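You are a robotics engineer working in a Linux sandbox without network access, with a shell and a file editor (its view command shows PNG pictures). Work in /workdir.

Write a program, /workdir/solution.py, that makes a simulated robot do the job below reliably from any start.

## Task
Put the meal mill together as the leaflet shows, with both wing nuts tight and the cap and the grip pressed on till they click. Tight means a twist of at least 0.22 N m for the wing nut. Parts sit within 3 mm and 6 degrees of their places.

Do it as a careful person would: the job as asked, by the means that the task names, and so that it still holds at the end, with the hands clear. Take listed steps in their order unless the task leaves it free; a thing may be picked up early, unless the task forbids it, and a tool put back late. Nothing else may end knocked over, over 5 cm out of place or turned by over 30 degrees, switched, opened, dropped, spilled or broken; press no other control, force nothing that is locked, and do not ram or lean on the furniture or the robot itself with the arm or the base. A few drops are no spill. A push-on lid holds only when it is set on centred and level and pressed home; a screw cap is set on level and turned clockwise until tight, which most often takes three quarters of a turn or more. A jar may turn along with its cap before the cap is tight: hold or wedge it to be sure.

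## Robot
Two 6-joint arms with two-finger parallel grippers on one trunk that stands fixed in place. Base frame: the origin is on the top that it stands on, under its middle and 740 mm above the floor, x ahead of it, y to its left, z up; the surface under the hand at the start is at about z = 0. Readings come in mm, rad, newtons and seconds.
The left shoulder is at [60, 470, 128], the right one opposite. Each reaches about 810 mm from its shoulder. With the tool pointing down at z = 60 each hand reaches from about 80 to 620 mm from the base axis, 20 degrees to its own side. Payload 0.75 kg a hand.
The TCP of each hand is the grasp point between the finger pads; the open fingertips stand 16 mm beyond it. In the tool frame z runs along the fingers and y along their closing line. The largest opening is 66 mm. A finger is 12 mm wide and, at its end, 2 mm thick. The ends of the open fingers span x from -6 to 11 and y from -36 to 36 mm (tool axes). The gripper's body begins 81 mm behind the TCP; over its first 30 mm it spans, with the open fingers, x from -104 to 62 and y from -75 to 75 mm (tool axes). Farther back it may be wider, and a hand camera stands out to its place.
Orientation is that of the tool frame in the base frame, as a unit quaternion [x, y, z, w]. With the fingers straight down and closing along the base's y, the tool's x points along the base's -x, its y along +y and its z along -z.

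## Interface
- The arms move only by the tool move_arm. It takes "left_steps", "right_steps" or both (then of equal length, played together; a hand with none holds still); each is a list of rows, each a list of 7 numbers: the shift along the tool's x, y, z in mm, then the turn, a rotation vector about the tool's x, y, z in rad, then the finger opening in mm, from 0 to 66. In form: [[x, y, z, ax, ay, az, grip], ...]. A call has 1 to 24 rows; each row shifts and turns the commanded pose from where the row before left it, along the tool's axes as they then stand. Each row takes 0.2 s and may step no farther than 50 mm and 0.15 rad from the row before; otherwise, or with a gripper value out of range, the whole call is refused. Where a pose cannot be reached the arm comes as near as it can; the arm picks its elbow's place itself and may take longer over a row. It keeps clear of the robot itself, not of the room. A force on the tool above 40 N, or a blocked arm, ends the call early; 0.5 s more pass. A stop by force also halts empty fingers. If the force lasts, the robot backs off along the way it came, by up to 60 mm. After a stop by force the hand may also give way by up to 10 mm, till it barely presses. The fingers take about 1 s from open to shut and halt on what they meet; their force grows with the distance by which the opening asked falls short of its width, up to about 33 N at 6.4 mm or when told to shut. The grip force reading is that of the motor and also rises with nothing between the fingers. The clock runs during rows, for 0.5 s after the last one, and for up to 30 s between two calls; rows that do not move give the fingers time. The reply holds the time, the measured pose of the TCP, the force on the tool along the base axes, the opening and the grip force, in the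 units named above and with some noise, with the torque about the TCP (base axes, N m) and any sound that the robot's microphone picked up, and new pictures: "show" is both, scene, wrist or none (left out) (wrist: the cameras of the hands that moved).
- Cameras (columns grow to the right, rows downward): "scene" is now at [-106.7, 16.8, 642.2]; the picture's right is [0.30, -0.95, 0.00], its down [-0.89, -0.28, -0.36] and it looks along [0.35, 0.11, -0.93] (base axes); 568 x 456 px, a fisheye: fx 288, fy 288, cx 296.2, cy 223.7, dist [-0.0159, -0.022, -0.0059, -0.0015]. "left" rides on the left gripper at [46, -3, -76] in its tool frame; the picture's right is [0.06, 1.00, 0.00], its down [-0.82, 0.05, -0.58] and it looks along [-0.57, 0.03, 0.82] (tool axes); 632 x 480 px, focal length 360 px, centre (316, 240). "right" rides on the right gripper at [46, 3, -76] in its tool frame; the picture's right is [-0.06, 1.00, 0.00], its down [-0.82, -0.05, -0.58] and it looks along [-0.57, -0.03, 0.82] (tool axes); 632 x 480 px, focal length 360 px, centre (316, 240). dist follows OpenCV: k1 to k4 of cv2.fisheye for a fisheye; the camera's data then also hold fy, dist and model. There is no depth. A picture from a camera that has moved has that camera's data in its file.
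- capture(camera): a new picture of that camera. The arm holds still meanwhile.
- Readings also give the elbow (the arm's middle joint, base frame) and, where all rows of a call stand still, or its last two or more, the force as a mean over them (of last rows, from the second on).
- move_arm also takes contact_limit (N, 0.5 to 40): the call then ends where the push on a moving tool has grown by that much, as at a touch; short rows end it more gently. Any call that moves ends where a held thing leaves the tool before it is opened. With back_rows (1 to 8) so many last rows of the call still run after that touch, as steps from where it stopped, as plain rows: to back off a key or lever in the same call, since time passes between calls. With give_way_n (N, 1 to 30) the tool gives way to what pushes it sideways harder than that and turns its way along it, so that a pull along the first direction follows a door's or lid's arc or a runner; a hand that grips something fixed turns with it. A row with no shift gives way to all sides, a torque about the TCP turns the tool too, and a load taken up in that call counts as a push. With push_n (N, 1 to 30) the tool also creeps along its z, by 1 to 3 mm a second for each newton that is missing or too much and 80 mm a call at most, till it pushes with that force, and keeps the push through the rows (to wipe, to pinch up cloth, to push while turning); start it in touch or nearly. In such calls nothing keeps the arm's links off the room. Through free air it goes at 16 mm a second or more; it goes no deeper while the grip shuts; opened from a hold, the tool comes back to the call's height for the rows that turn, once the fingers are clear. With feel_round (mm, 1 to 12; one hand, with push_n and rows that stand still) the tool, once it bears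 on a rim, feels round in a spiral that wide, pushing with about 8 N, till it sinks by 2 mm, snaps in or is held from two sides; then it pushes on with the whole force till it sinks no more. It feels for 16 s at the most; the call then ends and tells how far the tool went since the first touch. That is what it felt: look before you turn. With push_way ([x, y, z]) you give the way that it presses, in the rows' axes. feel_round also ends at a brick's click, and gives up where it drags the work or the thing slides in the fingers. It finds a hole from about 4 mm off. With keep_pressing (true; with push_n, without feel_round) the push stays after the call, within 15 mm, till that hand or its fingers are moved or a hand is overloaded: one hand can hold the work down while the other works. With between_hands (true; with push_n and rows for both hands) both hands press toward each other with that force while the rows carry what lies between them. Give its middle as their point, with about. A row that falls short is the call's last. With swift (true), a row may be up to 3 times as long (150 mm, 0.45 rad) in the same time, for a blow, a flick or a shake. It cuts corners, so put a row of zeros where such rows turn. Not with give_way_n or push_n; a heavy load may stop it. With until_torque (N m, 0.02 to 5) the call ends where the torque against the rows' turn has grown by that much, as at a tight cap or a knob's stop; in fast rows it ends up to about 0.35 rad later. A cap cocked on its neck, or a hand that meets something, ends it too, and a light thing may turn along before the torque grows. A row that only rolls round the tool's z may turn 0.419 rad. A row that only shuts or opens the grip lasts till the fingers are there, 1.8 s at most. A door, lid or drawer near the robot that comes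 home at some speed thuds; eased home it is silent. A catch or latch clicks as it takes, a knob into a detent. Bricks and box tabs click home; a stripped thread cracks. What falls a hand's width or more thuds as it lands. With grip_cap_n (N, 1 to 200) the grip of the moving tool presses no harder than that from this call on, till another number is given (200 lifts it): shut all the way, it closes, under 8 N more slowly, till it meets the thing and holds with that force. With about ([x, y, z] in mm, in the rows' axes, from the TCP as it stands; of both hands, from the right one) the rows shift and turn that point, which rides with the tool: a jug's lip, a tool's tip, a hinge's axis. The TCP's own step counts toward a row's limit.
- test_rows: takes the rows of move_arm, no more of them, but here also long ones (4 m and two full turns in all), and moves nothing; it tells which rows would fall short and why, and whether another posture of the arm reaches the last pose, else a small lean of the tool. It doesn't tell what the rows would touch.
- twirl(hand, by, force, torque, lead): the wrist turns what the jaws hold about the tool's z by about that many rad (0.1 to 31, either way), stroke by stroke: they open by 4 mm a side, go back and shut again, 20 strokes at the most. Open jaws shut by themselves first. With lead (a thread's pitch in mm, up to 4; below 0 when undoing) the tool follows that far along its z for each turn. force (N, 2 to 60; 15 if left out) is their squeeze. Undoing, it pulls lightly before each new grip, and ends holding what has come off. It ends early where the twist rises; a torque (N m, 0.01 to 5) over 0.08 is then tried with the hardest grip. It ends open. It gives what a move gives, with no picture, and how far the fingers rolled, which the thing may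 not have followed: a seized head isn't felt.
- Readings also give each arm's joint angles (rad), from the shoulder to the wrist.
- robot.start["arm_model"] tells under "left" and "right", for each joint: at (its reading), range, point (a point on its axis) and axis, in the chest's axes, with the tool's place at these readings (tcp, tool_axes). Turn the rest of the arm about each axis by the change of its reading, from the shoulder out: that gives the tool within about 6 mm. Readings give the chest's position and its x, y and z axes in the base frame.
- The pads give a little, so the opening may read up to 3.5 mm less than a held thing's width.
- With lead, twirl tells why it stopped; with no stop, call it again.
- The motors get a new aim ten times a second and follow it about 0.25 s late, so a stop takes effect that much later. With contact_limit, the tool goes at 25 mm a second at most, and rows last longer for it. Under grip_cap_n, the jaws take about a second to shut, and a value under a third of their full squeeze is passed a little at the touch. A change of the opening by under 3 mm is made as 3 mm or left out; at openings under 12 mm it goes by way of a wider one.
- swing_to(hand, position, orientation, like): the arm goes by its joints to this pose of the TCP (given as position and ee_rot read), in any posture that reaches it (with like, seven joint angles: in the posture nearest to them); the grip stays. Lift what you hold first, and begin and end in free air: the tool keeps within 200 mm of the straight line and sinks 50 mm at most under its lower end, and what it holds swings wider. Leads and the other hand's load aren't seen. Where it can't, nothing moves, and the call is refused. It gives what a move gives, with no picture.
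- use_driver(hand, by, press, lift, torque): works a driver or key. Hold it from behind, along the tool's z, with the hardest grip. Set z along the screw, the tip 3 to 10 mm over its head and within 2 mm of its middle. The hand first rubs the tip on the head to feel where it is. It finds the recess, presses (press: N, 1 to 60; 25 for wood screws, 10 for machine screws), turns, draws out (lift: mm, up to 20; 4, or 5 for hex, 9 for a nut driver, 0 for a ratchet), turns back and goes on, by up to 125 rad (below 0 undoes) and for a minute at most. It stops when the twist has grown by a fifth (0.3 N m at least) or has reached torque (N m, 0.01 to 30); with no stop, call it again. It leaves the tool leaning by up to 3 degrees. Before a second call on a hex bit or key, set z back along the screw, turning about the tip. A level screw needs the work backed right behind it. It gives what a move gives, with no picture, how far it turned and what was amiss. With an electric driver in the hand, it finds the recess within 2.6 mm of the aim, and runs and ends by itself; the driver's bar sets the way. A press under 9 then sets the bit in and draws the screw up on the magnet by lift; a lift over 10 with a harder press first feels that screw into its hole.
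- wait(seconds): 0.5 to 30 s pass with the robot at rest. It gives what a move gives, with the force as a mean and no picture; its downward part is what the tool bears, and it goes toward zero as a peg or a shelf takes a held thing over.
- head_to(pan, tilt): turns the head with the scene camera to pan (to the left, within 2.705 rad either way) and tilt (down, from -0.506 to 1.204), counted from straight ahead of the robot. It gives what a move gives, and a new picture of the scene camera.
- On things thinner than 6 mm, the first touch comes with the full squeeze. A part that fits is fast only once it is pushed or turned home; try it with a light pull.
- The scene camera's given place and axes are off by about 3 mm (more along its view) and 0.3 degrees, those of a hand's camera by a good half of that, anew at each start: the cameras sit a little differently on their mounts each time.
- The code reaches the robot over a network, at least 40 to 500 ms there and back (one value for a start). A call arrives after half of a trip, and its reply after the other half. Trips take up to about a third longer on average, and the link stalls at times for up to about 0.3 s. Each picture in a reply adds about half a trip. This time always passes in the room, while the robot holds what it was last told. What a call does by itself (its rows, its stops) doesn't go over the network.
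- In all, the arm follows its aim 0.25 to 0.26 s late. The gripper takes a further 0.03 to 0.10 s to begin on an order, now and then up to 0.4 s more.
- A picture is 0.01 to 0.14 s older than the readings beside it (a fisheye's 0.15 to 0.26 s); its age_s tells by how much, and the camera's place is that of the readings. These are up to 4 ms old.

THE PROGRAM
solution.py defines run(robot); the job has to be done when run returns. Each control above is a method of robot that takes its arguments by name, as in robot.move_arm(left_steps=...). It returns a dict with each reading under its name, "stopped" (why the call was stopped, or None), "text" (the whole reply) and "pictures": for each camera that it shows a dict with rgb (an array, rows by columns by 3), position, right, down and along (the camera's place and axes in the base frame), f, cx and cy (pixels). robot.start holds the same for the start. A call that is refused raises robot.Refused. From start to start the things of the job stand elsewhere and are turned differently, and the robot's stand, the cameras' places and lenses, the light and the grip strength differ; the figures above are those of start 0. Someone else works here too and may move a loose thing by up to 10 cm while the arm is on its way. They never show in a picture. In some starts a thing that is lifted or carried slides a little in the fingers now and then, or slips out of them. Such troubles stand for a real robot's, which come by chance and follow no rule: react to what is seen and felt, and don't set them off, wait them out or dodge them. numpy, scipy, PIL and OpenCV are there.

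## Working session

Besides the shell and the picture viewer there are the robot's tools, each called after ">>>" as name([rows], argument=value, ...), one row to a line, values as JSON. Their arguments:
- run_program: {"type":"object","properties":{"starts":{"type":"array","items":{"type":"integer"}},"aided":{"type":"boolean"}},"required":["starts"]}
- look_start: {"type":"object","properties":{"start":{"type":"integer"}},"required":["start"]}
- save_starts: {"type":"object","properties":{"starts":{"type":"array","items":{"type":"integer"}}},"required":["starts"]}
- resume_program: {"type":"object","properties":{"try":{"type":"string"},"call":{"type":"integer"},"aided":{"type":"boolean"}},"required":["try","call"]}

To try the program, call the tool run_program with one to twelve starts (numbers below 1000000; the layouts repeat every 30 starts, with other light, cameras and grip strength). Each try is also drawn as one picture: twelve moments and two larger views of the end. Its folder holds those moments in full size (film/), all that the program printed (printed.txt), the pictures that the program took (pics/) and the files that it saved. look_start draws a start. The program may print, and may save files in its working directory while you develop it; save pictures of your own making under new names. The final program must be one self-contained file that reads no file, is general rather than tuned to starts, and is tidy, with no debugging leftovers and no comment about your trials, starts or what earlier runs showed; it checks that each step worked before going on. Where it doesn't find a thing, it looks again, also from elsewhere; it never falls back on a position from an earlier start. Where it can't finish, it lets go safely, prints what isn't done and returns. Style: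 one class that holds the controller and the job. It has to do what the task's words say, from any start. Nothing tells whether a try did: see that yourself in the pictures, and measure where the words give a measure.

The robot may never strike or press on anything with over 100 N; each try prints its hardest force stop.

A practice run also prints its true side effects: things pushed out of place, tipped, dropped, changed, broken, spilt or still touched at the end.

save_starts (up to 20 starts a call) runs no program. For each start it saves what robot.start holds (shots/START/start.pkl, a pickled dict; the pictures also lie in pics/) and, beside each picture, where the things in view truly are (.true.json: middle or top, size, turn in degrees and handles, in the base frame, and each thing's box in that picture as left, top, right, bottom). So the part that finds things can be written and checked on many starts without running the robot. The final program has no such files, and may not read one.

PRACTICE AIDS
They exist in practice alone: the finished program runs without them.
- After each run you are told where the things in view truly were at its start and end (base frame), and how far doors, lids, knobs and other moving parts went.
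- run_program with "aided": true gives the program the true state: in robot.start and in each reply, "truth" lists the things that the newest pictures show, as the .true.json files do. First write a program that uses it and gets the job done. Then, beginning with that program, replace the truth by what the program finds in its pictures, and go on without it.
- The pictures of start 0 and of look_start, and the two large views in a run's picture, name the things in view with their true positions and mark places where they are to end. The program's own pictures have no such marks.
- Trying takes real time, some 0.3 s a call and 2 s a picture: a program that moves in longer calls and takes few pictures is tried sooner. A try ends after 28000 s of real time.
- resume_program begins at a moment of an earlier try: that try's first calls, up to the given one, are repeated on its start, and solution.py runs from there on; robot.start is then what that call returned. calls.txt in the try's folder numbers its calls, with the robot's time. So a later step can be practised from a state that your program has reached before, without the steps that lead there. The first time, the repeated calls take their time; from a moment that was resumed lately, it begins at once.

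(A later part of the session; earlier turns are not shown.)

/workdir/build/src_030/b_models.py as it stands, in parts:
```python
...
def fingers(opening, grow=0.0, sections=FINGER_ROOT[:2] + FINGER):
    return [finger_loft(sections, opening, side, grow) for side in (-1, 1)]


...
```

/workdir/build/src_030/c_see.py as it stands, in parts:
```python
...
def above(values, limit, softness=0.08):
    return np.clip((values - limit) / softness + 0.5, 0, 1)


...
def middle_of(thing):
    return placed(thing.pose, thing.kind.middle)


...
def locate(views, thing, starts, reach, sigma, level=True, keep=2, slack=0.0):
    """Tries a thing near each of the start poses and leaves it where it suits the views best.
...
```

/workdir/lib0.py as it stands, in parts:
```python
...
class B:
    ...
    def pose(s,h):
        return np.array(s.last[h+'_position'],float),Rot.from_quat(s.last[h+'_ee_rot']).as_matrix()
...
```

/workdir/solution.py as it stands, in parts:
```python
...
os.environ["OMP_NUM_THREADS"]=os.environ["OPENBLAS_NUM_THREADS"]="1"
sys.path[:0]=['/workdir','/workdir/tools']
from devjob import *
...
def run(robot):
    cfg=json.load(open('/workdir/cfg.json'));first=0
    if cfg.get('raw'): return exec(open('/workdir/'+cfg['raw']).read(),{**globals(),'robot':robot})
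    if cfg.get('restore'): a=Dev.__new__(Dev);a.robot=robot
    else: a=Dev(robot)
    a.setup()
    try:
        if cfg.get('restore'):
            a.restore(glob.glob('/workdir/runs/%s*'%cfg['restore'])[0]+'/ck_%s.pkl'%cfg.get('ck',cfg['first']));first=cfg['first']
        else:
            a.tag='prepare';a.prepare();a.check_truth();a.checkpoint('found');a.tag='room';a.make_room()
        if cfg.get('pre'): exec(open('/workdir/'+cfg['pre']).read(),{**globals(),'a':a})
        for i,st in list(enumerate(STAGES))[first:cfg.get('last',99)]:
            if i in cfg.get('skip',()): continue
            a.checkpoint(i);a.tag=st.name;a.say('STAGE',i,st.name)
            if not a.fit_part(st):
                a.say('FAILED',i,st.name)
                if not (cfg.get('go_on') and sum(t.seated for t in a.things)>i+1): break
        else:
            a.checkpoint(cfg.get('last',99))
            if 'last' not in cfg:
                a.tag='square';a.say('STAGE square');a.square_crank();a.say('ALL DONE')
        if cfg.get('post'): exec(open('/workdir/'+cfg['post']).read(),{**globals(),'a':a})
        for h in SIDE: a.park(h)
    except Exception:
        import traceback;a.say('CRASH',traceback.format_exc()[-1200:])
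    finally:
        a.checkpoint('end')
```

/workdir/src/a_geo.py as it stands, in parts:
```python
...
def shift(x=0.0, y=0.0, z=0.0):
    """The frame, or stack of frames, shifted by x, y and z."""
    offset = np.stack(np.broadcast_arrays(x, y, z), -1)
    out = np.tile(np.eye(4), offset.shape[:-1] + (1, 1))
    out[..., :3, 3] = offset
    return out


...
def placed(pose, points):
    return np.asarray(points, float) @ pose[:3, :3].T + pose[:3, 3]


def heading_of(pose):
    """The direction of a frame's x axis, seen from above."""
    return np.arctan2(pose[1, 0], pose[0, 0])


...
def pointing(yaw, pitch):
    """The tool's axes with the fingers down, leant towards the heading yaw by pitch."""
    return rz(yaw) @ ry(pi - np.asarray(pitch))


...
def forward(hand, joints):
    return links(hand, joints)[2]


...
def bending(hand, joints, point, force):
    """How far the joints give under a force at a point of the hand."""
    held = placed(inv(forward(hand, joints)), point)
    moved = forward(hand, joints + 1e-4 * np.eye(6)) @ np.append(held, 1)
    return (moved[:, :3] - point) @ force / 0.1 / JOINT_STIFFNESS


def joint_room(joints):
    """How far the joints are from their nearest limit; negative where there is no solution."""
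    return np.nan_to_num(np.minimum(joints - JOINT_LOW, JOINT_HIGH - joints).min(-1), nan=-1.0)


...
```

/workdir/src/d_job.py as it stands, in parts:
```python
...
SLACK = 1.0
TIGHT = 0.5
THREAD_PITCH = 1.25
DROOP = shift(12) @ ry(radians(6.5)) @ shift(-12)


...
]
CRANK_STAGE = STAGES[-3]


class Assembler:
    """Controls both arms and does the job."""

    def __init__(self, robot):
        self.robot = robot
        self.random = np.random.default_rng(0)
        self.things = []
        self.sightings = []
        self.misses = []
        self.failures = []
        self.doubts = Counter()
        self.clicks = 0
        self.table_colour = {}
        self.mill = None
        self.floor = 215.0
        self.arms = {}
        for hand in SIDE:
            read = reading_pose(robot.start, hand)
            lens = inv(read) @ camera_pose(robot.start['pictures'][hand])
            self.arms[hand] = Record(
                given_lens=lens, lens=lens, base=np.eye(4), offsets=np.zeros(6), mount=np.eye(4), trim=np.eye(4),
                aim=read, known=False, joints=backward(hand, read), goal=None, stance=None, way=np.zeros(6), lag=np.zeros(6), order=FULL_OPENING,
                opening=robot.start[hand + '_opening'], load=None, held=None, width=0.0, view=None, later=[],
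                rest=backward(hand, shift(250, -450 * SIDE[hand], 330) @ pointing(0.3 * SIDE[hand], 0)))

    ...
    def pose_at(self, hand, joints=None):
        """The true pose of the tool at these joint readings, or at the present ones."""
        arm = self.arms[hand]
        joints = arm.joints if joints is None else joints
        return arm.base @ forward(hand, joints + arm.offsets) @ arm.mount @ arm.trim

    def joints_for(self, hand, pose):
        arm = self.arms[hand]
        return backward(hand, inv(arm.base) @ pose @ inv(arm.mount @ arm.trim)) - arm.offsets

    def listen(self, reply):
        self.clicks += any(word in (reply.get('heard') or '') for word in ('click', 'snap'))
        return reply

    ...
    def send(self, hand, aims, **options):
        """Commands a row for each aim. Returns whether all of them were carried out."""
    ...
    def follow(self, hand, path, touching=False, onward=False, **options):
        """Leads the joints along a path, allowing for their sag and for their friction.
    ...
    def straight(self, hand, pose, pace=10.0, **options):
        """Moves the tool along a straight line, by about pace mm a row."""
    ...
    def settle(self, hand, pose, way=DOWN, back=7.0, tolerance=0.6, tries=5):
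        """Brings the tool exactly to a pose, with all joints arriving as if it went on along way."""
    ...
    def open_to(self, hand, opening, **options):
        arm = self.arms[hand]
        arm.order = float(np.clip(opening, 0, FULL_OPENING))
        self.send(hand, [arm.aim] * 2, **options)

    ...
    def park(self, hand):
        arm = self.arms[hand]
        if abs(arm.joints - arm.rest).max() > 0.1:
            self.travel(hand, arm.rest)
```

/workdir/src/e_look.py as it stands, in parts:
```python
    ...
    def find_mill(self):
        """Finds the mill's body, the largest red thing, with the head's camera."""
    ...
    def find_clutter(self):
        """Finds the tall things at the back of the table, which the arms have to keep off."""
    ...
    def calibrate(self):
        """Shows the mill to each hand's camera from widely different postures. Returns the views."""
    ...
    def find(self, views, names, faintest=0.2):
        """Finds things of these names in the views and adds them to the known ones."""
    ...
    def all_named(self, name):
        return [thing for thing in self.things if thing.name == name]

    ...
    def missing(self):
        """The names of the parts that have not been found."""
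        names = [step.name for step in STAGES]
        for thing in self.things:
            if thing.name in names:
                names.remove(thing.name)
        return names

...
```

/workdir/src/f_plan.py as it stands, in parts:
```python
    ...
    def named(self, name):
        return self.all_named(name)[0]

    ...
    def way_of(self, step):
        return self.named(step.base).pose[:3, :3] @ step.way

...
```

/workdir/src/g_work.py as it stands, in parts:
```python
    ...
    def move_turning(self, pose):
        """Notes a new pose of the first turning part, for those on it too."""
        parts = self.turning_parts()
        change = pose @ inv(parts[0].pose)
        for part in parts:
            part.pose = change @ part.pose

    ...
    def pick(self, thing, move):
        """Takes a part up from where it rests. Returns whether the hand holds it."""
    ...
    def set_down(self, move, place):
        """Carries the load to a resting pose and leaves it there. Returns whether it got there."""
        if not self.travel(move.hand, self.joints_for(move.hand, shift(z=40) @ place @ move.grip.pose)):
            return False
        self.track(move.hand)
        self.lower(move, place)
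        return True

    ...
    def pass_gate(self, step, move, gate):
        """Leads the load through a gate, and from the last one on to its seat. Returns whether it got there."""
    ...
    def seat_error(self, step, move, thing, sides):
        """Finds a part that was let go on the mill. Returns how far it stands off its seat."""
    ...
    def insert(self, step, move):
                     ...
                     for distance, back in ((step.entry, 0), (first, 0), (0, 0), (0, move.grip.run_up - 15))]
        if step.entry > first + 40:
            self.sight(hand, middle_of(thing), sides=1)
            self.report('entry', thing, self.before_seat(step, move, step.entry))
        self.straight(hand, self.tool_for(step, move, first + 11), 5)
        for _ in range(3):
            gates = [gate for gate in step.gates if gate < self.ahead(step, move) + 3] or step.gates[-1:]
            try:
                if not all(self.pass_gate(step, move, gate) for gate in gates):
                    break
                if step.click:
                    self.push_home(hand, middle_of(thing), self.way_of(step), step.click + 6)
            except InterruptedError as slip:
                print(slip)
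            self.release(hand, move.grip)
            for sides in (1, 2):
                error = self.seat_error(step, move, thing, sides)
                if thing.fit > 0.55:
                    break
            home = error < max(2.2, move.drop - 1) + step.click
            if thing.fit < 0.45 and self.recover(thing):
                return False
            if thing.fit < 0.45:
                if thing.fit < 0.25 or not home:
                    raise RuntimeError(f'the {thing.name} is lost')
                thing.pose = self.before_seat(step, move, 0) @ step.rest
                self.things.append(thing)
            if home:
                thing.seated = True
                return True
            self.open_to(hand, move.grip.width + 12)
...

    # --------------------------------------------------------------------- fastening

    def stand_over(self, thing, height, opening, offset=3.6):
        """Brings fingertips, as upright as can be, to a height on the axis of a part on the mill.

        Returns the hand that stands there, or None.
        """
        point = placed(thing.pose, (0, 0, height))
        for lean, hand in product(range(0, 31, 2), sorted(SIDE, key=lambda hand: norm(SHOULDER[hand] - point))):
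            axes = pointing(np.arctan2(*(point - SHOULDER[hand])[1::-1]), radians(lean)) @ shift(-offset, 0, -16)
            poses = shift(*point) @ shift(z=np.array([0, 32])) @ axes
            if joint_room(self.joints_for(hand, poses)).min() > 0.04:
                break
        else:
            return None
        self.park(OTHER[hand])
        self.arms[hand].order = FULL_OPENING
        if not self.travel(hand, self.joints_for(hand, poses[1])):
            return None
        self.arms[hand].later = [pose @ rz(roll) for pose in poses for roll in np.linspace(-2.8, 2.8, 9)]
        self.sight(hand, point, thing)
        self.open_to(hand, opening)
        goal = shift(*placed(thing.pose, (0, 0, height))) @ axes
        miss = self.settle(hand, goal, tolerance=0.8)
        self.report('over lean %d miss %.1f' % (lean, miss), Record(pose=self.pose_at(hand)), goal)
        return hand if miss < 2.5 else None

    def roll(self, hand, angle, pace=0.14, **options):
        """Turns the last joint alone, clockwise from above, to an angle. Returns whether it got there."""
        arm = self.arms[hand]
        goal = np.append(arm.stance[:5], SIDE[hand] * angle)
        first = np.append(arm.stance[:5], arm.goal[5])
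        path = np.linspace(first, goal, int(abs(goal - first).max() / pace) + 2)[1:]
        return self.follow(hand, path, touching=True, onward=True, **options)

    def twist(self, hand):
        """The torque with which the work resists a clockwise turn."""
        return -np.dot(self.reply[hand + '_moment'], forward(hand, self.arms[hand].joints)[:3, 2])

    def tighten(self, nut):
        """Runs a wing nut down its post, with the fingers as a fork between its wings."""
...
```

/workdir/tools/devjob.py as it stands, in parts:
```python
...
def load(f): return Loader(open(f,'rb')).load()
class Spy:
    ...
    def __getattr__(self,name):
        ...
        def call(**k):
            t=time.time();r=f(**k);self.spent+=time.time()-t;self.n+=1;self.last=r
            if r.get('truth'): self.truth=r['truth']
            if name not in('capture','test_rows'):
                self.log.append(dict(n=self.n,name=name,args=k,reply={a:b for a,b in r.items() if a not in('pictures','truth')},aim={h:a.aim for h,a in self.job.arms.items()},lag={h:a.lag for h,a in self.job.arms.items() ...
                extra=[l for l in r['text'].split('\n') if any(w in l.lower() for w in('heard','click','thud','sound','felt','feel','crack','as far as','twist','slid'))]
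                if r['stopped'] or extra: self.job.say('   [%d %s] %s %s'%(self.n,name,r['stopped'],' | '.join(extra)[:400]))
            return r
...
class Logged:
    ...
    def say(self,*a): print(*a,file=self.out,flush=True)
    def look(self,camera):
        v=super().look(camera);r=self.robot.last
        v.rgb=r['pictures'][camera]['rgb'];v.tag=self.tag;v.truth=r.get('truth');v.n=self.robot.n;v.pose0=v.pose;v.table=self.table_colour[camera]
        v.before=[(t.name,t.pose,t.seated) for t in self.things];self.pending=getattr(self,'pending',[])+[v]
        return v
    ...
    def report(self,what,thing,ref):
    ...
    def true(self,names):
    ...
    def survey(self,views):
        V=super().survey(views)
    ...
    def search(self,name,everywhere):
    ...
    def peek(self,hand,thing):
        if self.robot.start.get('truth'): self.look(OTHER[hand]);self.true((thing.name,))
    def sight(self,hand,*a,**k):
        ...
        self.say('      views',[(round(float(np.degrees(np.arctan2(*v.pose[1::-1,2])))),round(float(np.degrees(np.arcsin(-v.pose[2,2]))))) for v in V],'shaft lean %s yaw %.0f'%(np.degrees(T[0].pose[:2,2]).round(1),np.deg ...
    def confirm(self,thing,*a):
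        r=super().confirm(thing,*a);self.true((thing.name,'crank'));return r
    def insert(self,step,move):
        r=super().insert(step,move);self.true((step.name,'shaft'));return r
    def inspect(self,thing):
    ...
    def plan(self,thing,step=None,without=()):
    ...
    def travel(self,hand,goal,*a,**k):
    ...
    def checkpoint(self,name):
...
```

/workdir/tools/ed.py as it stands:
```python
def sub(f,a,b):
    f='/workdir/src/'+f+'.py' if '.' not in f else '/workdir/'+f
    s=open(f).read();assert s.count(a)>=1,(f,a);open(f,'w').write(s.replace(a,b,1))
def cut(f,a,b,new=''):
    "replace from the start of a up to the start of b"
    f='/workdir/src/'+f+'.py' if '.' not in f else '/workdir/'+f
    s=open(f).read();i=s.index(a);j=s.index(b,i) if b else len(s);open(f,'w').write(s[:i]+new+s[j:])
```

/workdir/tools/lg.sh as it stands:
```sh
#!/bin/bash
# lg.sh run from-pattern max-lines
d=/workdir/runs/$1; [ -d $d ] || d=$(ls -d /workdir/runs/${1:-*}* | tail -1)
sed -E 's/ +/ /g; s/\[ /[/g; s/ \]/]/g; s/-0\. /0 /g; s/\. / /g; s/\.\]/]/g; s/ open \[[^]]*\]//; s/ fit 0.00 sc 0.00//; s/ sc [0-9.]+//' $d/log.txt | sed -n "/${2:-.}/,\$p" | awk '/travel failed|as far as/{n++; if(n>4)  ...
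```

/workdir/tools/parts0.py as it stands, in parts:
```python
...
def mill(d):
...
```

```bash
cd /workdir; W=170 tools/lg.sh 029_start7 "STAGE 10" 700 | grep -v -E "settled|pre-grasp| grasp|views|hold moved" | sed 's/d=\[0 0 -\?0\] r=\[0 0 -\?0\] fit 0...//' | cut -c1-110 | sed -n 90,290p | awk '/twist .* at/{printf "%s %s | ", $3,$5; next} {print}' | cut -c1-900
```

```text
 989 stroke twist 0.07  [983]
 TRUE wing nut [340 44 207] y-20 t0
 998 stroke twist 0.11  [992]
 TRUE wing nut [340 44 207] y-18 t0
 1007 stroke twist 0.06  [1001]
 TRUE wing nut [340 44 207] y-21 t0
 1016 stroke twist 0.13  [1010]
 TRUE wing nut [340 44 206] y-130 t0
 1025 stroke twist 0.10  [1019]
 TRUE wing nut [340 44 206] y-158 t0
 1031 confirm d=[-0.9 0.9 0.1] r=[0.3 -0.2 158.7] fit 0.76 [1028, 1031]
 TRUE wing nut [340 44 206] y-158 t0
FAILED 10 wing nut
CHECKPOINT 11 call 1031 real 2179 (robot 1928) clock 2656
STAGE 11 wing nut
 1034 inspect wing nut d=[-0.9 1 -0] r=[0 0 -0.2] fit 0.69 [1034]
 plan wing nut right pitch 84 final True moves 1 drop 0 to [0 0 0] 0.2s
 1045 in hand d=[0.2 0 -1.5] r=[0.1 -0.4 -0.1] fit 0.71 [1045]
 1055 sighted d=[-1.1 -1.9 3] r=[0 -0.9 0] fit 0.61 [1050, 1053, 1055]
 1060 gate 5/0 short 0.5 d=[0.2 0.6 -5] r=[0 0.1 -0] fit 0.76 
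 1061 seat d=[0.3 0.6 0.5] r=[0.3 -0.3 0.1] fit 0.76 
 1066 let go d=[-0.6 -0.6 -1.6] r=[0.3 -0.7 -1.1] fit 0.85 [1064, 1066]
 TRUE mill shaft [340 -30 150] y177 t0 ; wing nut [340 44 206] y-158 t0 ; wing nut [340 -104 213] y104 t0
 1075 over lean 0 miss 0.7 d=[-0.5 0.5 -0.3] r=[0 -0.2 0] [1071]
 1080 stroke twist 0.13  
 TRUE wing nut [340 44 206] y-158 t0 ; wing nut [340 -104 212] y-62 t0
 1089 stroke twist 0.14  [1083]
 TRUE wing nut [340 44 206] y-158 t0 ; wing nut [340 -104 212] y121 t0
 1098 stroke twist 0.13  [1092]
 TRUE wing nut [340 44 206] y-158 t0 ; wing nut [340 -104 211] y-58 t0
 1107 stroke twist 0.12  [1101]
 TRUE wing nut [340 44 206] y-158 t0 ; wing nut [340 -104 210] y121 t0
 1116 stroke twist 0.11  [1110]
 TRUE wing nut [340 44 206] y-158 t0 ; wing nut [340 -104 210] y-60 t0
 1125 stroke twist 0.11  [1119]
 TRUE wing nut [340 44 206] y-158 t0 ; wing nut [340 -104 209] y121 t0
 1134 stroke twist 0.08  [1128]
 TRUE wing nut [340 44 206] y-158 t0 ; wing nut [340 -104 208] y-56 t0
 1143 stroke twist 0.14  [1137]
 TRUE wing nut [340 44 206] y-158 t0 ; wing nut [340 -104 208] y126 t0
 1152 stroke twist 0.16  [1146]
 TRUE wing nut [340 44 206] y-158 t0 ; wing nut [340 -104 207] y-54 t0
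 1161 stroke twist 0.16  [1155]
 TRUE wing nut [340 44 206] y-158 t0 ; wing nut [340 -104 207] y122 t0
 1170 stroke twist 0.06  [1164]
 TRUE wing nut [340 44 206] y-158 t0 ; wing nut [340 -104 206] y-59 t0
 1179 stroke twist 0.17  [1173]
 TRUE wing nut [340 44 206] y-158 t0 ; wing nut [340 -104 205] y128 t0
 [1187 move_arm] stopped in row 24 (right hand): the torque grew by the amount asked; the commanded pose is no
twist at | -0.02 1.858/1.850 | 0.32 1.883/1.858 | 0.44 1.908/1.879 | 0.39 1.933/1.903 | 0.42 1.958/1.926 | 0.42 1.983/1.951 | 0.43 2.008/1.979 | 0.42 2.033/2.005 | 0.45 2.058/2.024 | 0.48 2.083/2.052 |  1197 stroke twist 0.48  
 TRUE wing nut [340 44 206] y-158 t0 ; wing nut [340 -104 205] y-16 t0
 1203 confirm d=[-0.6 0.3 -0.8] r=[-0.2 0.6 58.8] fit 0.79 [1200, 1203]
 TRUE wing nut [340 44 206] y-158 t0 ; wing nut [340 -104 205] y-16 t0
CHECKPOINT 12 call 1203 real 2605 (robot 2335) clock 3160
STAGE 12 setting ring
 1206 inspect setting ring d=[-0.3 0.1 -0] r=[0 0 1.2] fit 0.57 [1206]
 plan setting ring right pitch -12 final True moves 1 drop 0 to [0 0 0] 1.2s
 1217 in hand d=[-0.1 0.1 -2.5] r=[0.9 -0.2 -0.2] fit 0.62 [1217]
 1226 sighted d=[-2 0.8 3.2] r=[-2.8 0.4 -0.5] fit 0.63 [1222, 1224, 1226]
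 1235 gate 42/0 short -0.8 d=[0.4 -1.2 -9.8] r=[-0.1 -0.1 -0.1] fit 0.78 
 1241 gate 12/0 short 1.7 d=[0.6 -1.1 -7.3] r=[0.2 -0.3 0] fit 0.64 
 1242 seat d=[0.8 -0.8 -0.2] r=[0.4 -0.4 -0] fit 0.64 
 1247 let go d=[0.3 -0.6 -1.1] r=[0.8 0.1 -1.5] fit 0.93 [1245, 1247]
 TRUE mill shaft [340 -30 150] y177 t0 ; setting ring [341 -31 214] y63 t1
CHECKPOINT 13 call 1247 real 2694 (robot 2417) clock 3243
STAGE 13 crank
 1252 inspect crank d=[-0.3 -0.3 -0] r=[0 0 -0.4] fit 0.71 [1252]
 plan crank left pitch -24 final False moves 2 drop 0 to [117 79 0] 0.8s
 1262 in hand d=[-0.8 -0.7 -1.1] r=[-2.8 -0.5 -0.4] fit 0.67 [1262]
 1268 set down d=[-0.2 -2.1 0.3] r=[-0.2 -0.2 -0] fit 0.70 [1266]
 1274 inspect crank NO crank  [1272, 1274]
 SEARCH crank False
 got [('crank', array([144., 29., 22]), 0.38)] missing []
 1285 inspect crank d=[0.3 -0.2 -0.3] r=[0 0 0.9] fit 0.57 [1283, 1285]
 plan crank right pitch -12 final True moves 1 drop 0 to [0 0 0] 0.2s
 1297 in hand d=[-0.4 0.7 -1.6] r=[-0.3 0.4 -0.5] fit 0.68 [1297]
 [1304 move_arm] None left hand out of reach, approached as far as the arm can: row 23 (row 23: the arm is str
 travel failed left [1.5 0.65 0.52 -0.64 1.86 1.25]
 1306 sighted d=[-1 -0.9 -0.8] r=[-0.2 0.1 1.2] fit 0.62 [1301, 1303, 1306]
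 1312 gate 28/0 short 0.7 d=[0.3 -0.8 -8.3] r=[-0.1 0.2 -0] fit 0.66 
 1317 gate 15/0 short -0.5 d=[0.8 -1 -9.5] r=[-0.1 0.1 -0.2] fit 0.66 
 1318 seat d=[0.8 -1.2 -1.5] r=[0.2 0 -0.1] fit 0.66 
 1323 let go d=[0.9 -2.1 -3] r=[1.2 -0.5 -0.7] fit 0.49 [1321, 1323]
 1330 seat d=[0.4 -0.7 -3.2] r=[0 -0.2 -0.1] fit 0.49 
 1335 let go d=[0.8 -1.9 -1.8] r=[0.1 -0.5 -0.6] fit 0.52 [1333, 1335]
 TRUE mill shaft [341 -30 150] y176 t1 ; crank [337 -87 238] y-94 t7
CHECKPOINT 14 call 1335 real 2880 (robot 2583) clock 3445
STAGE 14 cap
 1339 inspect cap d=[2.1 -1.8 -0] r=[0 0 -1.7] fit 0.46 [1339]
 plan cap right pitch -40 final True moves 1 drop 0 to [0 0 0] 0.5s
 1349 in hand d=[0.7 0 -0.4] r=[0.2 -2 -0.1] fit 0.81 [1349]
 1359 sighted d=[1.2 0 0.4] r=[-2.3 -1 0.1] fit 0.60 [1355, 1357, 1359]
 1365 gate 14/0 short 0.1 d=[0.9 -0.3 -8.9] r=[0.2 0 0] fit 0.77 
 1366 seat d=[1 -0.5 4.3] r=[0.5 -0.1 -0] fit 0.77 
 1371 let go d=[0.6 -2.4 3.1] r=[0.5 0.1 -0] fit 0.79 [1369, 1371]
 TRUE mill shaft [340 -30 150] y176 t0 ; shaft cap [340 -32 248] y-4 t0
 1379 over lean 18 miss 0.7 d=[-0.1 0.7 1.3] r=[-0.1 0 0] [1375]
 1380 push [-1 0 -0] d=[-0.1 -0.5 -0.1] r=[0.6 -0.5 -0.1] 
 1381 push [0 -1 1] d=[-0.3 -1 -0.3] r=[0.9 -0.7 -0.1] 
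 1382 push [-1 -3 3] d=[-0.2 -0.7 -0.2] r=[1.1 -0.7 -0.1] 
 1383 push [-1 -2 4] d=[-0.2 -1 -0.3] r=[1.4 -0.9 -0.1] 
 1384 push [-1 -3 4] d=[-0.2 -1.2 -0.4] r=[1.7 -1.2 -0.1] 
 1385 push [-2 -4 6] d=[-0.3 -1.3 -0.5] r=[2 -1.3 -0.2] 
 1386 push [-2 -4 6] d=[-0.4 -1.6 -0.5] r=[2.3 -1.5 -0.1] 
 1387 push [-2 -5 7] d=[-0.8 -1.6 -0.6] r=[2.6 -1.7 -0.1] 
 1388 push [-2 -6 9] d=[-0.9 -1.9 -1] r=[2.8 -1.7 -0.1] 
 1389 push [-4 -7 9] d=[-0.5 -2.1 -1.3] r=[3 -1.9 -0.1] 
 1390 push [-3 -6 9] d=[-0.6 -2.2 -1.4] r=[3.2 -2 -0.2] 
 1391 push [-3 -7 12] d=[-0.6 -2.3 -1.4] r=[3.6 -2.2 -0.2] 
 1392 push [-4 -6 13] d=[-0.9 -2.4 -1.9] r=[3.8 -2.5 -0.1] 
 1393 push [-3 -6 15] d=[-0.9 -2.5 -1.9] r=[4 -2.6 -0.2] 
 1394 push [-3 -5 16] d=[-0.9 -2.6 -2] r=[4.5 -2.8 -0.2] 
 1395 push [-3 -5 18] d=[-0.9 -2.7 -2] r=[4.7 -3 -0.2] 
 1396 push [-3 -5 19] d=[-0.8 -2.8 -2] r=[4.9 -3 -0.2] 
 1397 push [-2 -4 19] d=[-0.7 -2.8 -2] r=[5.1 -3.2 -0.2] 
 1398 push [-3 -5 21] d=[-0.7 -2.7 -1.9] r=[5.3 -3.2 -0.2] 
 1399 push [-3 -4 22] d=[-0.7 -2.9 -1.9] r=[5.5 -3.3 -0.2] 
 1400 push [-2 -4 23] d=[-0.7 -3 -2] r=[5.5 -3.3 -0.2] 
 1401 push [-1 -3 23] d=[-0.6 -3 -2] r=[5.7 -3.5 -0.1] 
 1402 push [-2 -3 24] d=[-0.5 -3 -1.7] r=[5.8 -3.6 -0.1] 
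 1403 push [-1 -2 25] d=[-0.2 -2.7 -1.7] r=[5.9 -3.7 -0.3] 
 1404 push [-2 -2 27] d=[0 -2.6 -1.7] r=[6.1 -3.9 -0.3] 
 1405 push [-3 -5 24] d=[0.4 -2.5 -1.9] r=[6.1 -3.9 -0.3] 
 1406 push [-2 -2 27] d=[0.9 -2.1 -1.9] r=[6.3 -4 -0.3] 
 1407 push [-2 -2 28] d=[0.9 -2.4 -2.1] r=[6.5 -4.1 -0.3] 
 1408 push [-1 -2 28] d=[0.9 -2.3 -2.2] r=[6.7 -4.1 -0.3] 
 1409 push [-2 -4 30] d=[1 -2.1 -2.2] r=[6.7 -4.2 -0.3] 
 1410 push [-2 -2 30] d=[1.2 -1.9 -2.2] r=[6.9 -4.3 -0.4] 
 1411 push [-2 -1 32] d=[1.2 -1.6 -1.9] r=[7.3 -4.5 -0.3] 
 [1412 move_arm] stopped in row 1 (right hand): the force on the tool passed its limit at 40 N (the readings a
 1412 push [-4 -8 -6] d=[1.7 -0.8 -1] r=[7.7 -4.7 -0.3] 
 1418 confirm d=[1.4 1 0.9] r=[-0.1 -0.6 1.1] fit 0.64 [1416, 1418]
 TRUE crank [337 -86 239] y-96 t6 ; shaft cap [342 -31 247] y-2 t1
 1427 over lean 18 miss 0.9 d=[-0.7 -0.7 0.5] r=[0.1 -0.2 0.1] [1421]
 1428 push [-1 -1 0] d=[0 0 -0.1] r=[0.2 -0.1 0.1] 
 1429 push [-1 -2 2] d=[0 -0.2 -0.1] r=[0.6 -0.3 -0] 
 1430 push [-1 -3 2] d=[0 -0.3 -0.1] r=[0.8 -0.4 -0] 
 1431 push [-2 -4 3] d=[0 -0.4 -0.2] r=[1.2 -0.7 0] 
 1432 push [-1 -4 4] d=[-0.1 -0.6 -0.3] r=[1.4 -0.8 0] 
 1433 push [-2 -4 4] d=[-0.1 -0.6 -0.2] r=[1.7 -0.9 -0.1] 
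 1434 push [-2 -5 5] d=[-0.1 -0.7 -0.2] r=[2 -1 -0] 
 1435 push [-3 -6 7] d=[-0.1 -0.9 -0.2] r=[2.2 -1.2 -0] 
 1436 push [-4 -4 9] d=[-0.3 -1.2 -0.3] r=[2.8 -1.6 -0] 
 1437 push [-2 -6 9] d=[-0.3 -1.2 -0.3] r=[2.9 -1.8 -0.1] 
 1438 push [-3 -6 11] d=[-0.5 -1.4 -0.3] r=[3.3 -1.8 -0.1] 
 1439 push [-3 -4 12] d=[-0.6 -1.6 -0.3] r=[3.6 -2 -0.1] 
 1440 push [-3 -5 13] d=[-0.7 -1.7 -0.4] r=[3.8 -2.2 0.1] 
 1441 push [-3 -5 16] d=[-0.7 -1.8 -0.4] r=[4.1 -2.4 0.1] 
 1442 push [-2 -6 18] d=[-0.7 -1.8 -0.4] r=[4.4 -2.6 -0] 
 1443 push [-2 -4 20] d=[-0.5 -1.8 -0.4] r=[4.8 -2.8 0] 
 1444 push [-2 -6 20] d=[-0.5 -2 -0.3] r=[4.9 -2.9 0] 
 1445 push [-2 -5 20] d=[-0.4 -2 -0.3] r=[4.9 -3 -0] 
 1446 push [-2 -5 21] d=[-0.3 -2 -0.4] r=[5.1 -3.1 -0.1] 
 1447 push [-2 -3 22] d=[-0.3 -2.1 -0.4] r=[5.2 -3.1 0.1] 
 1448 push [-1 -3 24] d=[-0.4 -2.2 -0.2] r=[5.5 -3.4 0.1] 
 1449 push [-3 -6 23] d=[-0.3 -2.2 -0.2] r=[5.5 -3.4 0.1] 
 1450 push [-1 -5 25] d=[-0.2 -2.1 -0.2] r=[5.6 -3.5 0] 
 1451 push [-2 -4 26] d=[-0.2 -2.3 -0.2] r=[5.9 -3.6 0.2] 
 1452 push [-2 -3 27] d=[-0.2 -2.3 -0.2] r=[5.9 -3.7 0.2] 
 1453 push [-2 -3 28] d=[0.1 -2.2 -0.4] r=[6.3 -3.8 0.1] 
 1454 push [-2 -4 28] d=[0.2 -2 -0.4] r=[6.3 -3.8 0.1] 
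 1455 push [-2 -5 29] d=[0.3 -1.7 -0.4] r=[6.5 -3.9 0.1] 
 1456 push [0 -3 29] d=[0.3 -1.7 -0.4] r=[6.8 -4 0.2] 
 1457 push [-4 -6 27] d=[0.3 -1.7 -0.4] r=[6.8 -4 0.2] 
 [1458 move_arm] stopped in row 1 (right hand): the force on the tool passed its limit at 40 N (the readings a
 1458 push [-3 -7 -6] d=[0.4 -0.9 0.1] r=[7.1 -4.2 0.2] 
 1464 confirm d=[0.2 1.5 0.3] r=[-0.3 -0.5 0.9] fit 0.71 [1462, 1464]
 TRUE crank [337 -85 239] y-95 t5 ; shaft cap [342 -29 247] y-1 t1
 1470 over lean 18 miss 0.3 d=[0 -0.3 -0.1] r=[0 -0.1 0.3] [1467]
 1471 push [-1 0 0] d=[-0.1 -0.7 -0.1] r=[0.4 -0.2 0.1] 
 1472 push [-2 0 2] d=[-0.3 -1.1 -0.2] r=[0.6 -0.4 0.1] 
 1473 push [-2 -3 3] d=[-0.3 -1.2 -0.2] r=[0.9 -0.6 -0] 
 1474 push [-3 -4 4] d=[-0.3 -1.1 -0.3] r=[1.1 -0.7 -0] 
 1475 push [-4 -4 5] d=[-0.4 -1.2 -0.2] r=[1.4 -0.8 -0.1] 
 1476 push [-3 -4 5] d=[-0.4 -1.3 -0.3] r=[1.6 -0.9 -0.1] 
 1477 push [-3 -5 6] d=[-0.5 -1.8 -0.2] r=[2 -1.1 -0.1] 
 1478 push [-3 -3 9] d=[-0.6 -2.1 -0.2] r=[2.3 -1.3 -0.1] 
 1479 push [-4 -4 8] d=[-0.7 -2.3 -0.3] r=[2.7 -1.5 -0.1] 
 1480 push [-4 -4 9] d=[-0.8 -2.1 -0.5] r=[3 -1.7 -0.1] 
 1481 push [-5 -6 11] d=[-0.7 -2.2 -0.5] r=[3.3 -1.8 -0.1] 
 1482 push [-6 -6 12] d=[-0.7 -2.2 -0.5] r=[3.4 -1.9 -0.1] 
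 1483 push [-4 -5 14] d=[-0.9 -2.6 -0.5] r=[4.1 -2.3 -0.2] 
 1484 push [-4 -5 15] d=[-0.9 -2.5 -0.5] r=[4.1 -2.3 -0.2] 
 1485 push [-4 -5 17] d=[-0.9 -2.7 -0.5] r=[4.5 -2.6 -0.2] 
 1486 push [-4 -6 19] d=[-0.8 -2.8 -0.5] r=[4.9 -2.7 -0.2] 
 1487 push [-4 -6 19] d=[-0.7 -2.8 -0.6] r=[5 -2.8 -0.2] 
 1488 push [-4 -4 21] d=[-0.8 -2.8 -0.5] r=[5.3 -3 -0.2] 
 1489 push [-4 -5 22] d=[-0.8 -2.8 -0.5] r=[5.4 -3.1 -0.2] 
 1490 push [-4 -5 22] d=[-0.8 -2.8 -0.5] r=[5.5 -3.1 -0.2] 
 1491 push [-3 -4 24] d=[-0.8 -2.8 -0.5] r=[5.7 -3.2 -0.3] 
```

```bash
cd /workdir; ls runs/029_start7 | head -40; cat runs/029_start7/printed.txt | tail; grep -n -i -E "snap|click" runs/029_start7/calls.txt | head; sed -n 1,5p runs/029_start7/calls.txt; python - <<'E'
import pickle,glob
for f in sorted(glob.glob('/workdir/runs/*/calls.pkl')):
    try: C=pickle.load(open(f,'rb'))
    except Exception as e: continue
    h=[(c['n'],c['reply']['heard']) for c in C if c['reply'].get('heard')]
    if h: print(f,h)
E
```

```text
calls.pkl
calls.txt
ck_0.pkl
ck_1.pkl
ck_10.pkl
ck_11.pkl
ck_12.pkl
ck_13.pkl
ck_14.pkl
ck_15.pkl
ck_2.pkl
ck_3.pkl
ck_4.pkl
ck_5.pkl
ck_6.pkl
ck_7.pkl
ck_8.pkl
ck_9.pkl
ck_99.pkl
ck_end.pkl
ck_found.pkl
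film
film.png
log.txt
pics
printed.txt
solution.py
v
1 1.2 s head_to
2 1.7 s capture
3 3.2 s swing_to
4 4.2 s swing_to
5 7.1 s move_arm
/workdir/runs/022_start0/calls.pkl [(424, 'thud')]
/workdir/runs/028_start0/calls.pkl [(317, 'thud')]
/workdir/runs/028_start1/calls.pkl [(412, 'thud')]
/workdir/runs/029_start13/calls.pkl [(1188, 'thud')]
/workdir/runs/029_start7/calls.pkl [(1412, 'snap'), (1543, 'thud')]
```

```bash
cd /workdir; python - <<'E'
import pickle,numpy as np
C=pickle.load(open('runs/029_start7/calls.pkl','rb'))
for c in C:
    if 1185<=c['n']<=1198:
        r=c['reply'];print(c['n'],r['right_position'],r['right_opening'],r['right_finger_force'],r['right_moment'],r['right_wrist_force'],r['right_joint angles'][-1])
E
cat ex/collect.py | head -30; ls runs/030_start0
```

```text
1185 [343.6, -109.1, 221.6] 21.8 0.1 [-0.06, 0.01, -0.02] [3.1, 5.0, 1.7] -1.438
1186 [345.2, -110.9, 222.4] 21.8 0.4 [0.08, -0.07, 0.14] [-0.2, -1.6, -2.9] 0.22
1187 [340.8, -110.1, 221.5] 22.4 1.8 [0.06, -0.01, -0.01] [-0.2, 0.3, 0.4] 1.859
1188 [341.3, -110.1, 221.6] 22.4 1.3 [-0.14, 0.14, -0.02] [-2.2, -1.6, 1.4] 1.848
1189 [341.8, -110.0, 221.7] 22.4 2.2 [-0.05, -0.03, 0.32] [-4.3, -5.1, -1.9] 1.857
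1190 [341.8, -109.9, 221.7] 22.4 2.0 [-0.02, -0.14, 0.44] [-6.0, -5.9, -3.2] 1.878
1191 [341.7, -110.0, 221.7] 22.4 2.0 [-0.09, -0.07, 0.39] [0.0, 0.2, 2.8] 1.901
1192 [341.7, -109.9, 221.7] 22.4 2.0 [-0.1, -0.09, 0.42] [-1.6, -1.3, 1.2] 1.925
1193 [341.6, -109.9, 221.7] 22.4 2.1 [-0.13, -0.03, 0.42] [-0.6, -0.9, 0.8] 1.951
1194 [341.6, -109.9, 221.7] 22.7 2.8 [0.01, -0.13, 0.43] [-6.1, -7.8, -5.1] 1.977
1195 [341.5, -109.9, 221.7] 22.7 2.3 [-0.06, -0.06, 0.42] [-4.9, -5.2, -2.0] 2.004
1196 [341.5, -109.9, 221.7] 22.7 2.2 [-0.12, -0.03, 0.45] [-1.4, -2.6, -0.3] 2.023
1197 [341.4, -109.9, 221.7] 22.7 2.7 [-0.07, 0.03, 0.48] [-1.5, -2.8, 0.2] 2.051
1198 [343.1, -108.8, 222.3] 21.8 0.2 [0.05, -0.06, -0.11] [-3.9, -5.2, -3.4] 1.738
a=Dev(robot);a.setup();a.tag='prepare';a.prepare();a.check_truth();a.checkpoint('found');a.checkpoint(0)
book=[]
T=[truth_pose(t) for t in truth_things(start_no()) if t['name'] not in('peg board','shaft block','bridge rest')]
for n,P in sorted(T,key=lambda x:x[1][1,3]):
    if n=='shaft': continue
    k=KINDS[n];m=placed(P,k.middle)+np.append(a.random.normal(size=2)*2,0);a.tag=n
    shot=m,k.radius+12,130+k.radius*1.3
    V=a.views_of(*shot,75);V=a.views_of(*shot,45,1,V)
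    book.append((n,P,m,[v.n for v in V]));a.say(n,[round(float(np.degrees(np.arcsin(-v.pose[2,2])))) for v in V]);a.flush()
    pickle.dump(book,open('book.pkl','wb'))
a.checkpoint('end')
book.pkl
calls.pkl
calls.txt
ck_0.pkl
ck_end.pkl
ck_found.pkl
film
film.png
log.txt
pics
printed.txt
solution.py
v
```

```bash
cd /workdir; cat > /tmp/e1.py <<'E'
import sys;sys.path.insert(0,'/workdir/tools')
from ed import *
cut('g_work','    # --------------------------------------------------------------------- fastening','','''    # --------------------------------------------------------------------- fastening

    def stand_over(self, thing, height, opening, tip=0.0):
        """Brings the fingertips, as upright as can be, to a height on the axis of a part on the mill.

        The point of the fingertips that is meant lies at x = tip. Returns the hand that stands there, or None.
        """
        point = placed(thing.pose, (0, 0, height))
        for lean, hand in product(range(0, 41, 2), sorted(SIDE, key=lambda hand: norm(SHOULDER[hand] - point))):
            axes = pointing(np.arctan2(*(point - SHOULDER[hand])[1::-1]), radians(lean)) @ shift(-tip, 0, -16)
            poses = shift(*point) @ shift(z=np.array([0, 32])) @ axes
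            if joint_room(self.joints_for(hand, poses)).min() > 0.04:
                break
        else:
            return None
        self.park(OTHER[hand])
        self.arms[hand].order = FULL_OPENING
        if not self.travel(hand, self.joints_for(hand, poses[1])):
            return None
        self.arms[hand].later = [pose @ rz(roll) for pose in poses for roll in np.linspace(-2.8, 2.8, 9)]
        self.sight(hand, point, thing)
        self.open_to(hand, opening)
        goal = shift(*placed(thing.pose, (0, 0, height))) @ axes
        miss = self.settle(hand, goal, tolerance=0.8)
        self.report('over lean %d miss %.1f' % (lean, miss), Record(pose=self.pose_at(hand)), goal)
        if miss > 2.5:
            self.stand_back(hand)
            return None
        return hand

    def stand_back(self, hand):
        self.straight(hand, shift(z=32) @ self.pose_at(hand))
        self.open_to(hand, FULL_OPENING)

    def rolled(self, hand):
        """The angle of the last joint, clockwise from above."""
        return SIDE[hand] * self.arms[hand].joints[5]

    def roll(self, hand, angle, pace=0.14, **options):
        """Turns the last joint alone to an angle. Returns whether it got there."""
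        arm = self.arms[hand]
        first, goal = np.append(arm.stance[:5], arm.goal[5]), np.append(arm.stance[:5], SIDE[hand] * angle)
        path = np.linspace(first, goal, int(abs(goal - first).max() / pace) + 2)[1:]
        return self.follow(hand, path, touching=True, onward=True, **options)

    def twist(self, hand):
        """The torque with which the work resists a clockwise turn."""
        return -np.dot(self.reply[hand + '_moment'], forward(hand, self.arms[hand].joints)[:3, 2])

    def find_wings(self, hand, nut):
        """Finds how a nut under the hand is turned. Returns the roll at which the fingers fit between its wings."""
        seen = Record(**vars(nut))
        locate([self.look(hand)], seen, nut.pose @ rz(np.arange(0, pi, 0.15)), 3, (1, 1, 1.5, 0.01, 0.01, 0.1),
               level=False)
        self.report('wings', seen, nut.pose)
        if seen.fit > 0.35:
            nut.pose = nut.pose @ rz(heading_of(inv(nut.pose) @ seen.pose))
        x, y = (inv(self.pose_at(hand)) @ nut.pose)[:2, 1]
        return (self.rolled(hand) + np.arctan2(y, x) + ROLL_RANGE) % pi - ROLL_RANGE

    def stroke(self, hand):
        """Rolls the hand on, in small steps where the twist rises. Returns the twists that were felt in those."""
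        twists = []
        for _ in range(3):
            if self.roll(hand, ROLL_RANGE - 0.1, 0.07, until_torque=0.16):
                break
            for angle in np.arange(self.rolled(hand), ROLL_RANGE, 0.025)[:24]:
                self.roll(hand, angle)
                twists.append(self.twist(hand))
                if is_tight(twists):
                    return twists
        return twists

    def tighten(self, nut):
        """Runs a wing nut down its post, with the fingers as a fork between its wings. Returns whether it is tight."""
        bottom, twists = self.named('bridge').pose[2, 3] + 10, []
        hand = self.stand_over(nut, bottom + 10.5 - nut.pose[2, 3], 50)
        if not hand:
            return False
        arm = self.arms[hand]
        arm.stance = arm.goal
        for _ in range(22):
            first = self.find_wings(hand, nut)
            self.roll(hand, first)
            self.open_to(hand, 22)
            if arm.opening < 25:
                twists += self.stroke(hand)
                turn = max(0.0, self.rolled(hand) - first - 0.73)
                nut.pose = nut.pose @ rz(-turn)
                nut.pose[2, 3] = max(bottom, nut.pose[2, 3] - THREAD_PITCH * turn / (2 * pi))
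                self.report('stroke %.2f..%.2f twist %.2f %s' % (first, self.rolled(hand), self.twist(hand), np.round(twists, 2)), nut, nut.pose)
                self.roll(hand, self.rolled(hand) - 0.3)
            self.open_to(hand, 50)
            self.peek(hand, nut)
            if is_tight(twists):
                break
        self.stand_back(hand)
        views = self.sight(hand, middle_of(nut), nut, 1)
        locate(views, nut, nut.pose @ rz(np.arange(0, pi, 0.15)), 4, (0.5, 0.5, 3, 0.02, 0.02, 0.1), level=False)
        self.report('nut %.1f over its bottom' % (nut.pose[2, 3] - bottom), nut, nut.pose)
        return is_tight(twists) and nut.pose[2, 3] < bottom + 2.5

    def push_home(self, hand, point, way, travel):
        """Pushes along way with a point of the hand, harder step by step, till there is a click.

        The joints are aimed off by as much as they give under each force, so that the push is a
        straight one. It ends where the hand has gone farther than travel.
        """
        arm, start = self.arms[hand], self.pose_at(hand)
        force = felt = depth = 0.0
        while not self.clicked and force < 60 and depth < travel:
            force += 3.0 if felt < 35 else 12.0
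            joints = self.joints_for(hand, shift(*(depth * way)) @ start)
            give = bending(hand, joints + arm.offsets, point + depth * way, force * way)
            if np.isnan(give).any():
                break
            moved = self.send(hand, [forward(hand, joints + arm.lag + give + JOINT_FRICTION * (give / 0.01).clip(-1, 1))])
            felt, depth = -np.dot(self.reply[hand + '_wrist_force'], way), (self.pose_at(hand) - start)[:3, 3] @ way
            self.report('push %.0f %s' % (force, np.round(self.reply[hand + '_wrist_force'])), Record(pose=self.pose_at(hand)), start)
            if not moved or norm(np.cross((self.pose_at(hand) - start)[:3, 3], way)) > 7:
                break
        arm.way = np.zeros(6)
        self.follow(hand, [arm.joints] * 2, touching=True)

    def press(self, step, thing):
        """Pushes on the top of a part with the closed fingers. Returns whether it has clicked."""
        top = thing.kind.mesh.corners[:, 2].max()
        hand = self.stand_over(thing, top + 3, 0, 7.5)
        if hand:
            way = self.way_of(step)
            self.straight(hand, shift(*(4 * way)) @ self.pose_at(hand), 2, touching=True, onward=True)
            self.push_home(hand, placed(thing.pose, (0, 0, top)), way, step.click + 6)
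            self.stand_back(hand)
            self.seat_error(step, Record(hand=hand, goal=np.eye(4)), thing, 1)
            self.peek(hand, thing)
        return self.clicked

    def square_crank(self):
        """Turns the crank by its grip till it lies along the bridge, as in the leaflet."""
        grip, axis = self.named('grip'), self.mill.pose
        for _ in range(3):
            hand = abs(placed(inv(axis), middle_of(grip))[0]) > 2.5 and self.stand_over(grip, 40, 48, 3.6)
            if not hand:
                break
            x, y, _ = placed(inv(axis), middle_of(grip))
            turns = axis @ rz(np.linspace(0, np.arctan2(-x, -y), int(abs(x) / 2) + 2)) @ inv(axis)
            path = self.joints_for(hand, turns @ self.pose_at(hand))
            if joint_room(path).min() > -JOINT_SPARE:
                self.open_to(hand, 0)
                self.follow(hand, path, touching=True, onward=True)
                self.open_to(hand, 48)
                self.move_turning(turns[-1] @ self.named('crank').pose)
            self.stand_back(hand)
            self.sight(hand, middle_of(grip), grip, 1)
            self.report('squared from %.1f to %.1f' % (x, placed(inv(axis), middle_of(grip))[0]), grip, grip.pose)

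    # ----------------------------------------------------------------------- the job

    def fetch(self, step):
        """A loose part for a stage, just seen from near."""
        side, searches = np.sign(step.seat[1, 3]), 0
        for _ in range(9):
            spare = [thing for thing in self.all_named(step.name) if not thing.seated]
            if not spare:
                self.search(step.name, searches % 2 == 1)
                searches += 1
                continue
            thing = max(spare, key=lambda thing: side * thing.pose[1, 3])
            if self.inspect(thing):
                return thing
        raise RuntimeError(f'the {step.name} is not to be found')

    def handle(self, thing, step=None, depth=0):
        """Makes one move with a part, or with one that is in its way.

        Returns whether the part has come to its seat or, without a stage, to a free spot.
        """
        move = self.plan(thing, step)
        if move is None:
            blocker = self.blocker(thing, step) if depth < 2 else None
            if blocker is not None and self.inspect(blocker):
                self.handle(blocker, None, depth + 1)
            return False
        arm = self.arms[move.hand]
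        arm.move = move
        try:
            if self.pick(thing, move):
                if self.insert(step, move) if move.final else self.set_down(move, move.goal):
                    return move.final or not step
                if arm.load is not None:
                    self.put_away(move)
            self.failures.append((move.hand, id(move.grip)))
        except InterruptedError as slip:
            print(slip)
            self.stand_back(move.hand)
            self.recover(thing)
        return False

    def make_room(self):
        """Moves the parts that are in the way to free spots."""
        for _ in range(10):
            misplaced = self.misplaced()
            if not misplaced:
                break
            thing = misplaced[self.random.integers(len(misplaced))]
            if self.inspect(thing):
                self.handle(thing)
            elif thing.name in self.missing():
                self.search(thing.name, False)

    def fit_part(self, step):
        """Does one stage of the leaflet, or raises a RuntimeError."""
        self.clicked = False
        for _ in range(16):
            thing = self.fetch(step)
            if self.handle(thing, step):
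                break
        else:
            raise RuntimeError(f'the {step.name} does not go into its place')
        if step.name == 'wing nut' and not any(self.tighten(thing) for _ in range(3)):
            raise RuntimeError('the wing nut does not get tight')
        if step.click and not (self.clicked or any(self.press(step, thing) for _ in range(3))):
            raise RuntimeError(f'the {step.name} does not click')

    def prepare(self):
        """Calibrates the arms and finds all things."""
        if not self.find_mill():
            raise RuntimeError('the mill is not in sight')
        for hand in SIDE:
            self.park(hand)
        self.find_clutter()
        self.find(self.survey(self.calibrate()), ['block', 'board', *self.missing()])
        if self.missing():
            self.search(None, True)

    def clear_hands(self):
        """Puts down what a hand still holds, and takes both arms away from the mill."""
        for hand, arm in self.arms.items():
            with suppress(RuntimeError, InterruptedError, self.robot.Refused):
                if arm.load is not None:
                    self.put_away(arm.move)
                self.park(hand)

    def run(self):
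        """Does the job, or as much of it as can be done in order."""
        to_do = list(STAGES)
        try:
            self.prepare()
            self.make_room()
            while to_do:
                self.fit_part(to_do[0])
                del to_do[0]
            self.square_crank()
            print('The meal mill is put together.')
        except (RuntimeError, ValueError, self.robot.Refused) as trouble:
            print(f'Stopped: {trouble}. Not done:', ', '.join(step.name for step in to_do) or 'setting the crank straight')
        if self.mill:
            self.clear_hands()


def run(robot):
    Assembler(robot).run()
''')
sub('d_job','TIGHT = 0.5\nTHREAD_PITCH = 1.25\n','THREAD_PITCH = 1.25\nROLL_RANGE = 2.8\n')
sub('d_job','CRANK_STAGE = STAGES[-3]\n','''CRANK_STAGE = STAGES[-3]


def is_tight(twists):
    """Whether the twists read in small steps, in N m, show a tight nut. Some 0.1 N m of each is the wrist's friction."""
    return max(twists, default=0) > 0.5 or sum(twist > 0.38 for twist in twists) > 16
''')
sub('d_job','self.clicks = 0','self.clicked = False')
sub('d_job',"self.clicks += any(","self.clicked |= any(")
sub('d_job',"view=None, later=[],","view=None, later=[], move=None,")
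sub('g_work',"""                if not all(self.pass_gate(step, move, gate) for gate in gates):
                    break
""","""                if not (all(self.pass_gate(step, move, gate) for gate in gates) or step.click and self.clicked):
                    break
""")
sub('g_work',"home = error < max(2.2, move.drop - 1) + step.click\n            if thing.fit < 0.45 and self.recover(thing):","home = error < max(2.2, move.drop - 1) + step.click\n            if step.click and self.clicked:\n                thing.fit, home = 1.0, True\n            if thing.fit < 0.45 and self.recover(thing):")
# dev harness
sub('tools/devjob.py',"""    def confirm(self,thing,*a):
        r=super().confirm(thing,*a);self.true((thing.name,'crank'));return r
""","""    def tighten(self,thing):
        r=super().tighten(thing);self.true((thing.name,));self.say('  tight',r);return r
    def recover(self,thing):
        self.say('  RECOVER',thing.name);r=super().recover(thing);self.say('  recovered',r);return r
    def put_away(self,move):
        self.say('  PUT AWAY');return super().put_away(move)
""")
sub('tools/devjob.py',"self.true((step.name,'shaft'));return r","self.true((step.name,'shaft','crank'));return r")
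sub('tools/devjob.py',"self.look(OTHER[hand]);self.true((thing.name,))","self.true((thing.name,'crank'))")
sub('tools/devjob.py',"('heard','click','thud'","('heard','click','snap','thud'")
cut('solution.py',"            if not a.fit_part(st):","        else:\n            a.checkpoint(cfg","""            try: a.fit_part(st)
            except RuntimeError as e:
                a.say('FAILED',i,st.name,e)
                if not (cfg.get('go_on') and sum(t.seated for t in a.things)>i+1): break
""")
sub('solution.py',"        for h in SIDE: a.park(h)","        a.clear_hands()")
E
python /tmp/e1.py; echo '{"go_on":1}' > cfg.json; cat solution.py; python -c "import sys;sys.path.insert(0,'tools');from devjob import *; print('ok')"; pip list 2>/dev/null | grep -i -E "flake|lint|ruff"
```

```text
import sys,os
os.environ["OMP_NUM_THREADS"]=os.environ["OPENBLAS_NUM_THREADS"]="1"
sys.path[:0]=['/workdir','/workdir/tools']
from devjob import *
class Dev(Logged,Assembler): pass
def run(robot):
    cfg=json.load(open('/workdir/cfg.json'));first=0
    if cfg.get('raw'): return exec(open('/workdir/'+cfg['raw']).read(),{**globals(),'robot':robot})
    if cfg.get('restore'): a=Dev.__new__(Dev);a.robot=robot
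    else: a=Dev(robot)
    a.setup()
    try:
        if cfg.get('restore'):
            a.restore(glob.glob('/workdir/runs/%s*'%cfg['restore'])[0]+'/ck_%s.pkl'%cfg.get('ck',cfg['first']));first=cfg['first']
        else:
            a.tag='prepare';a.prepare();a.check_truth();a.checkpoint('found');a.tag='room';a.make_room()
        if cfg.get('pre'): exec(open('/workdir/'+cfg['pre']).read(),{**globals(),'a':a})
        for i,st in list(enumerate(STAGES))[first:cfg.get('last',99)]:
            if i in cfg.get('skip',()): continue
            a.checkpoint(i);a.tag=st.name;a.say('STAGE',i,st.name)
            try: a.fit_part(st)
            except RuntimeError as e:
                a.say('FAILED',i,st.name,e)
                if not (cfg.get('go_on') and sum(t.seated for t in a.things)>i+1): break
        else:
            a.checkpoint(cfg.get('last',99))
            if 'last' not in cfg:
                a.tag='square';a.say('STAGE square');a.square_crank();a.say('ALL DONE')
        if cfg.get('post'): exec(open('/workdir/'+cfg['post']).read(),{**globals(),'a':a})
        a.clear_hands()
    except Exception:
        import traceback;a.say('CRASH',traceback.format_exc()[-1200:])
    finally:
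        a.checkpoint('end')
ok
```

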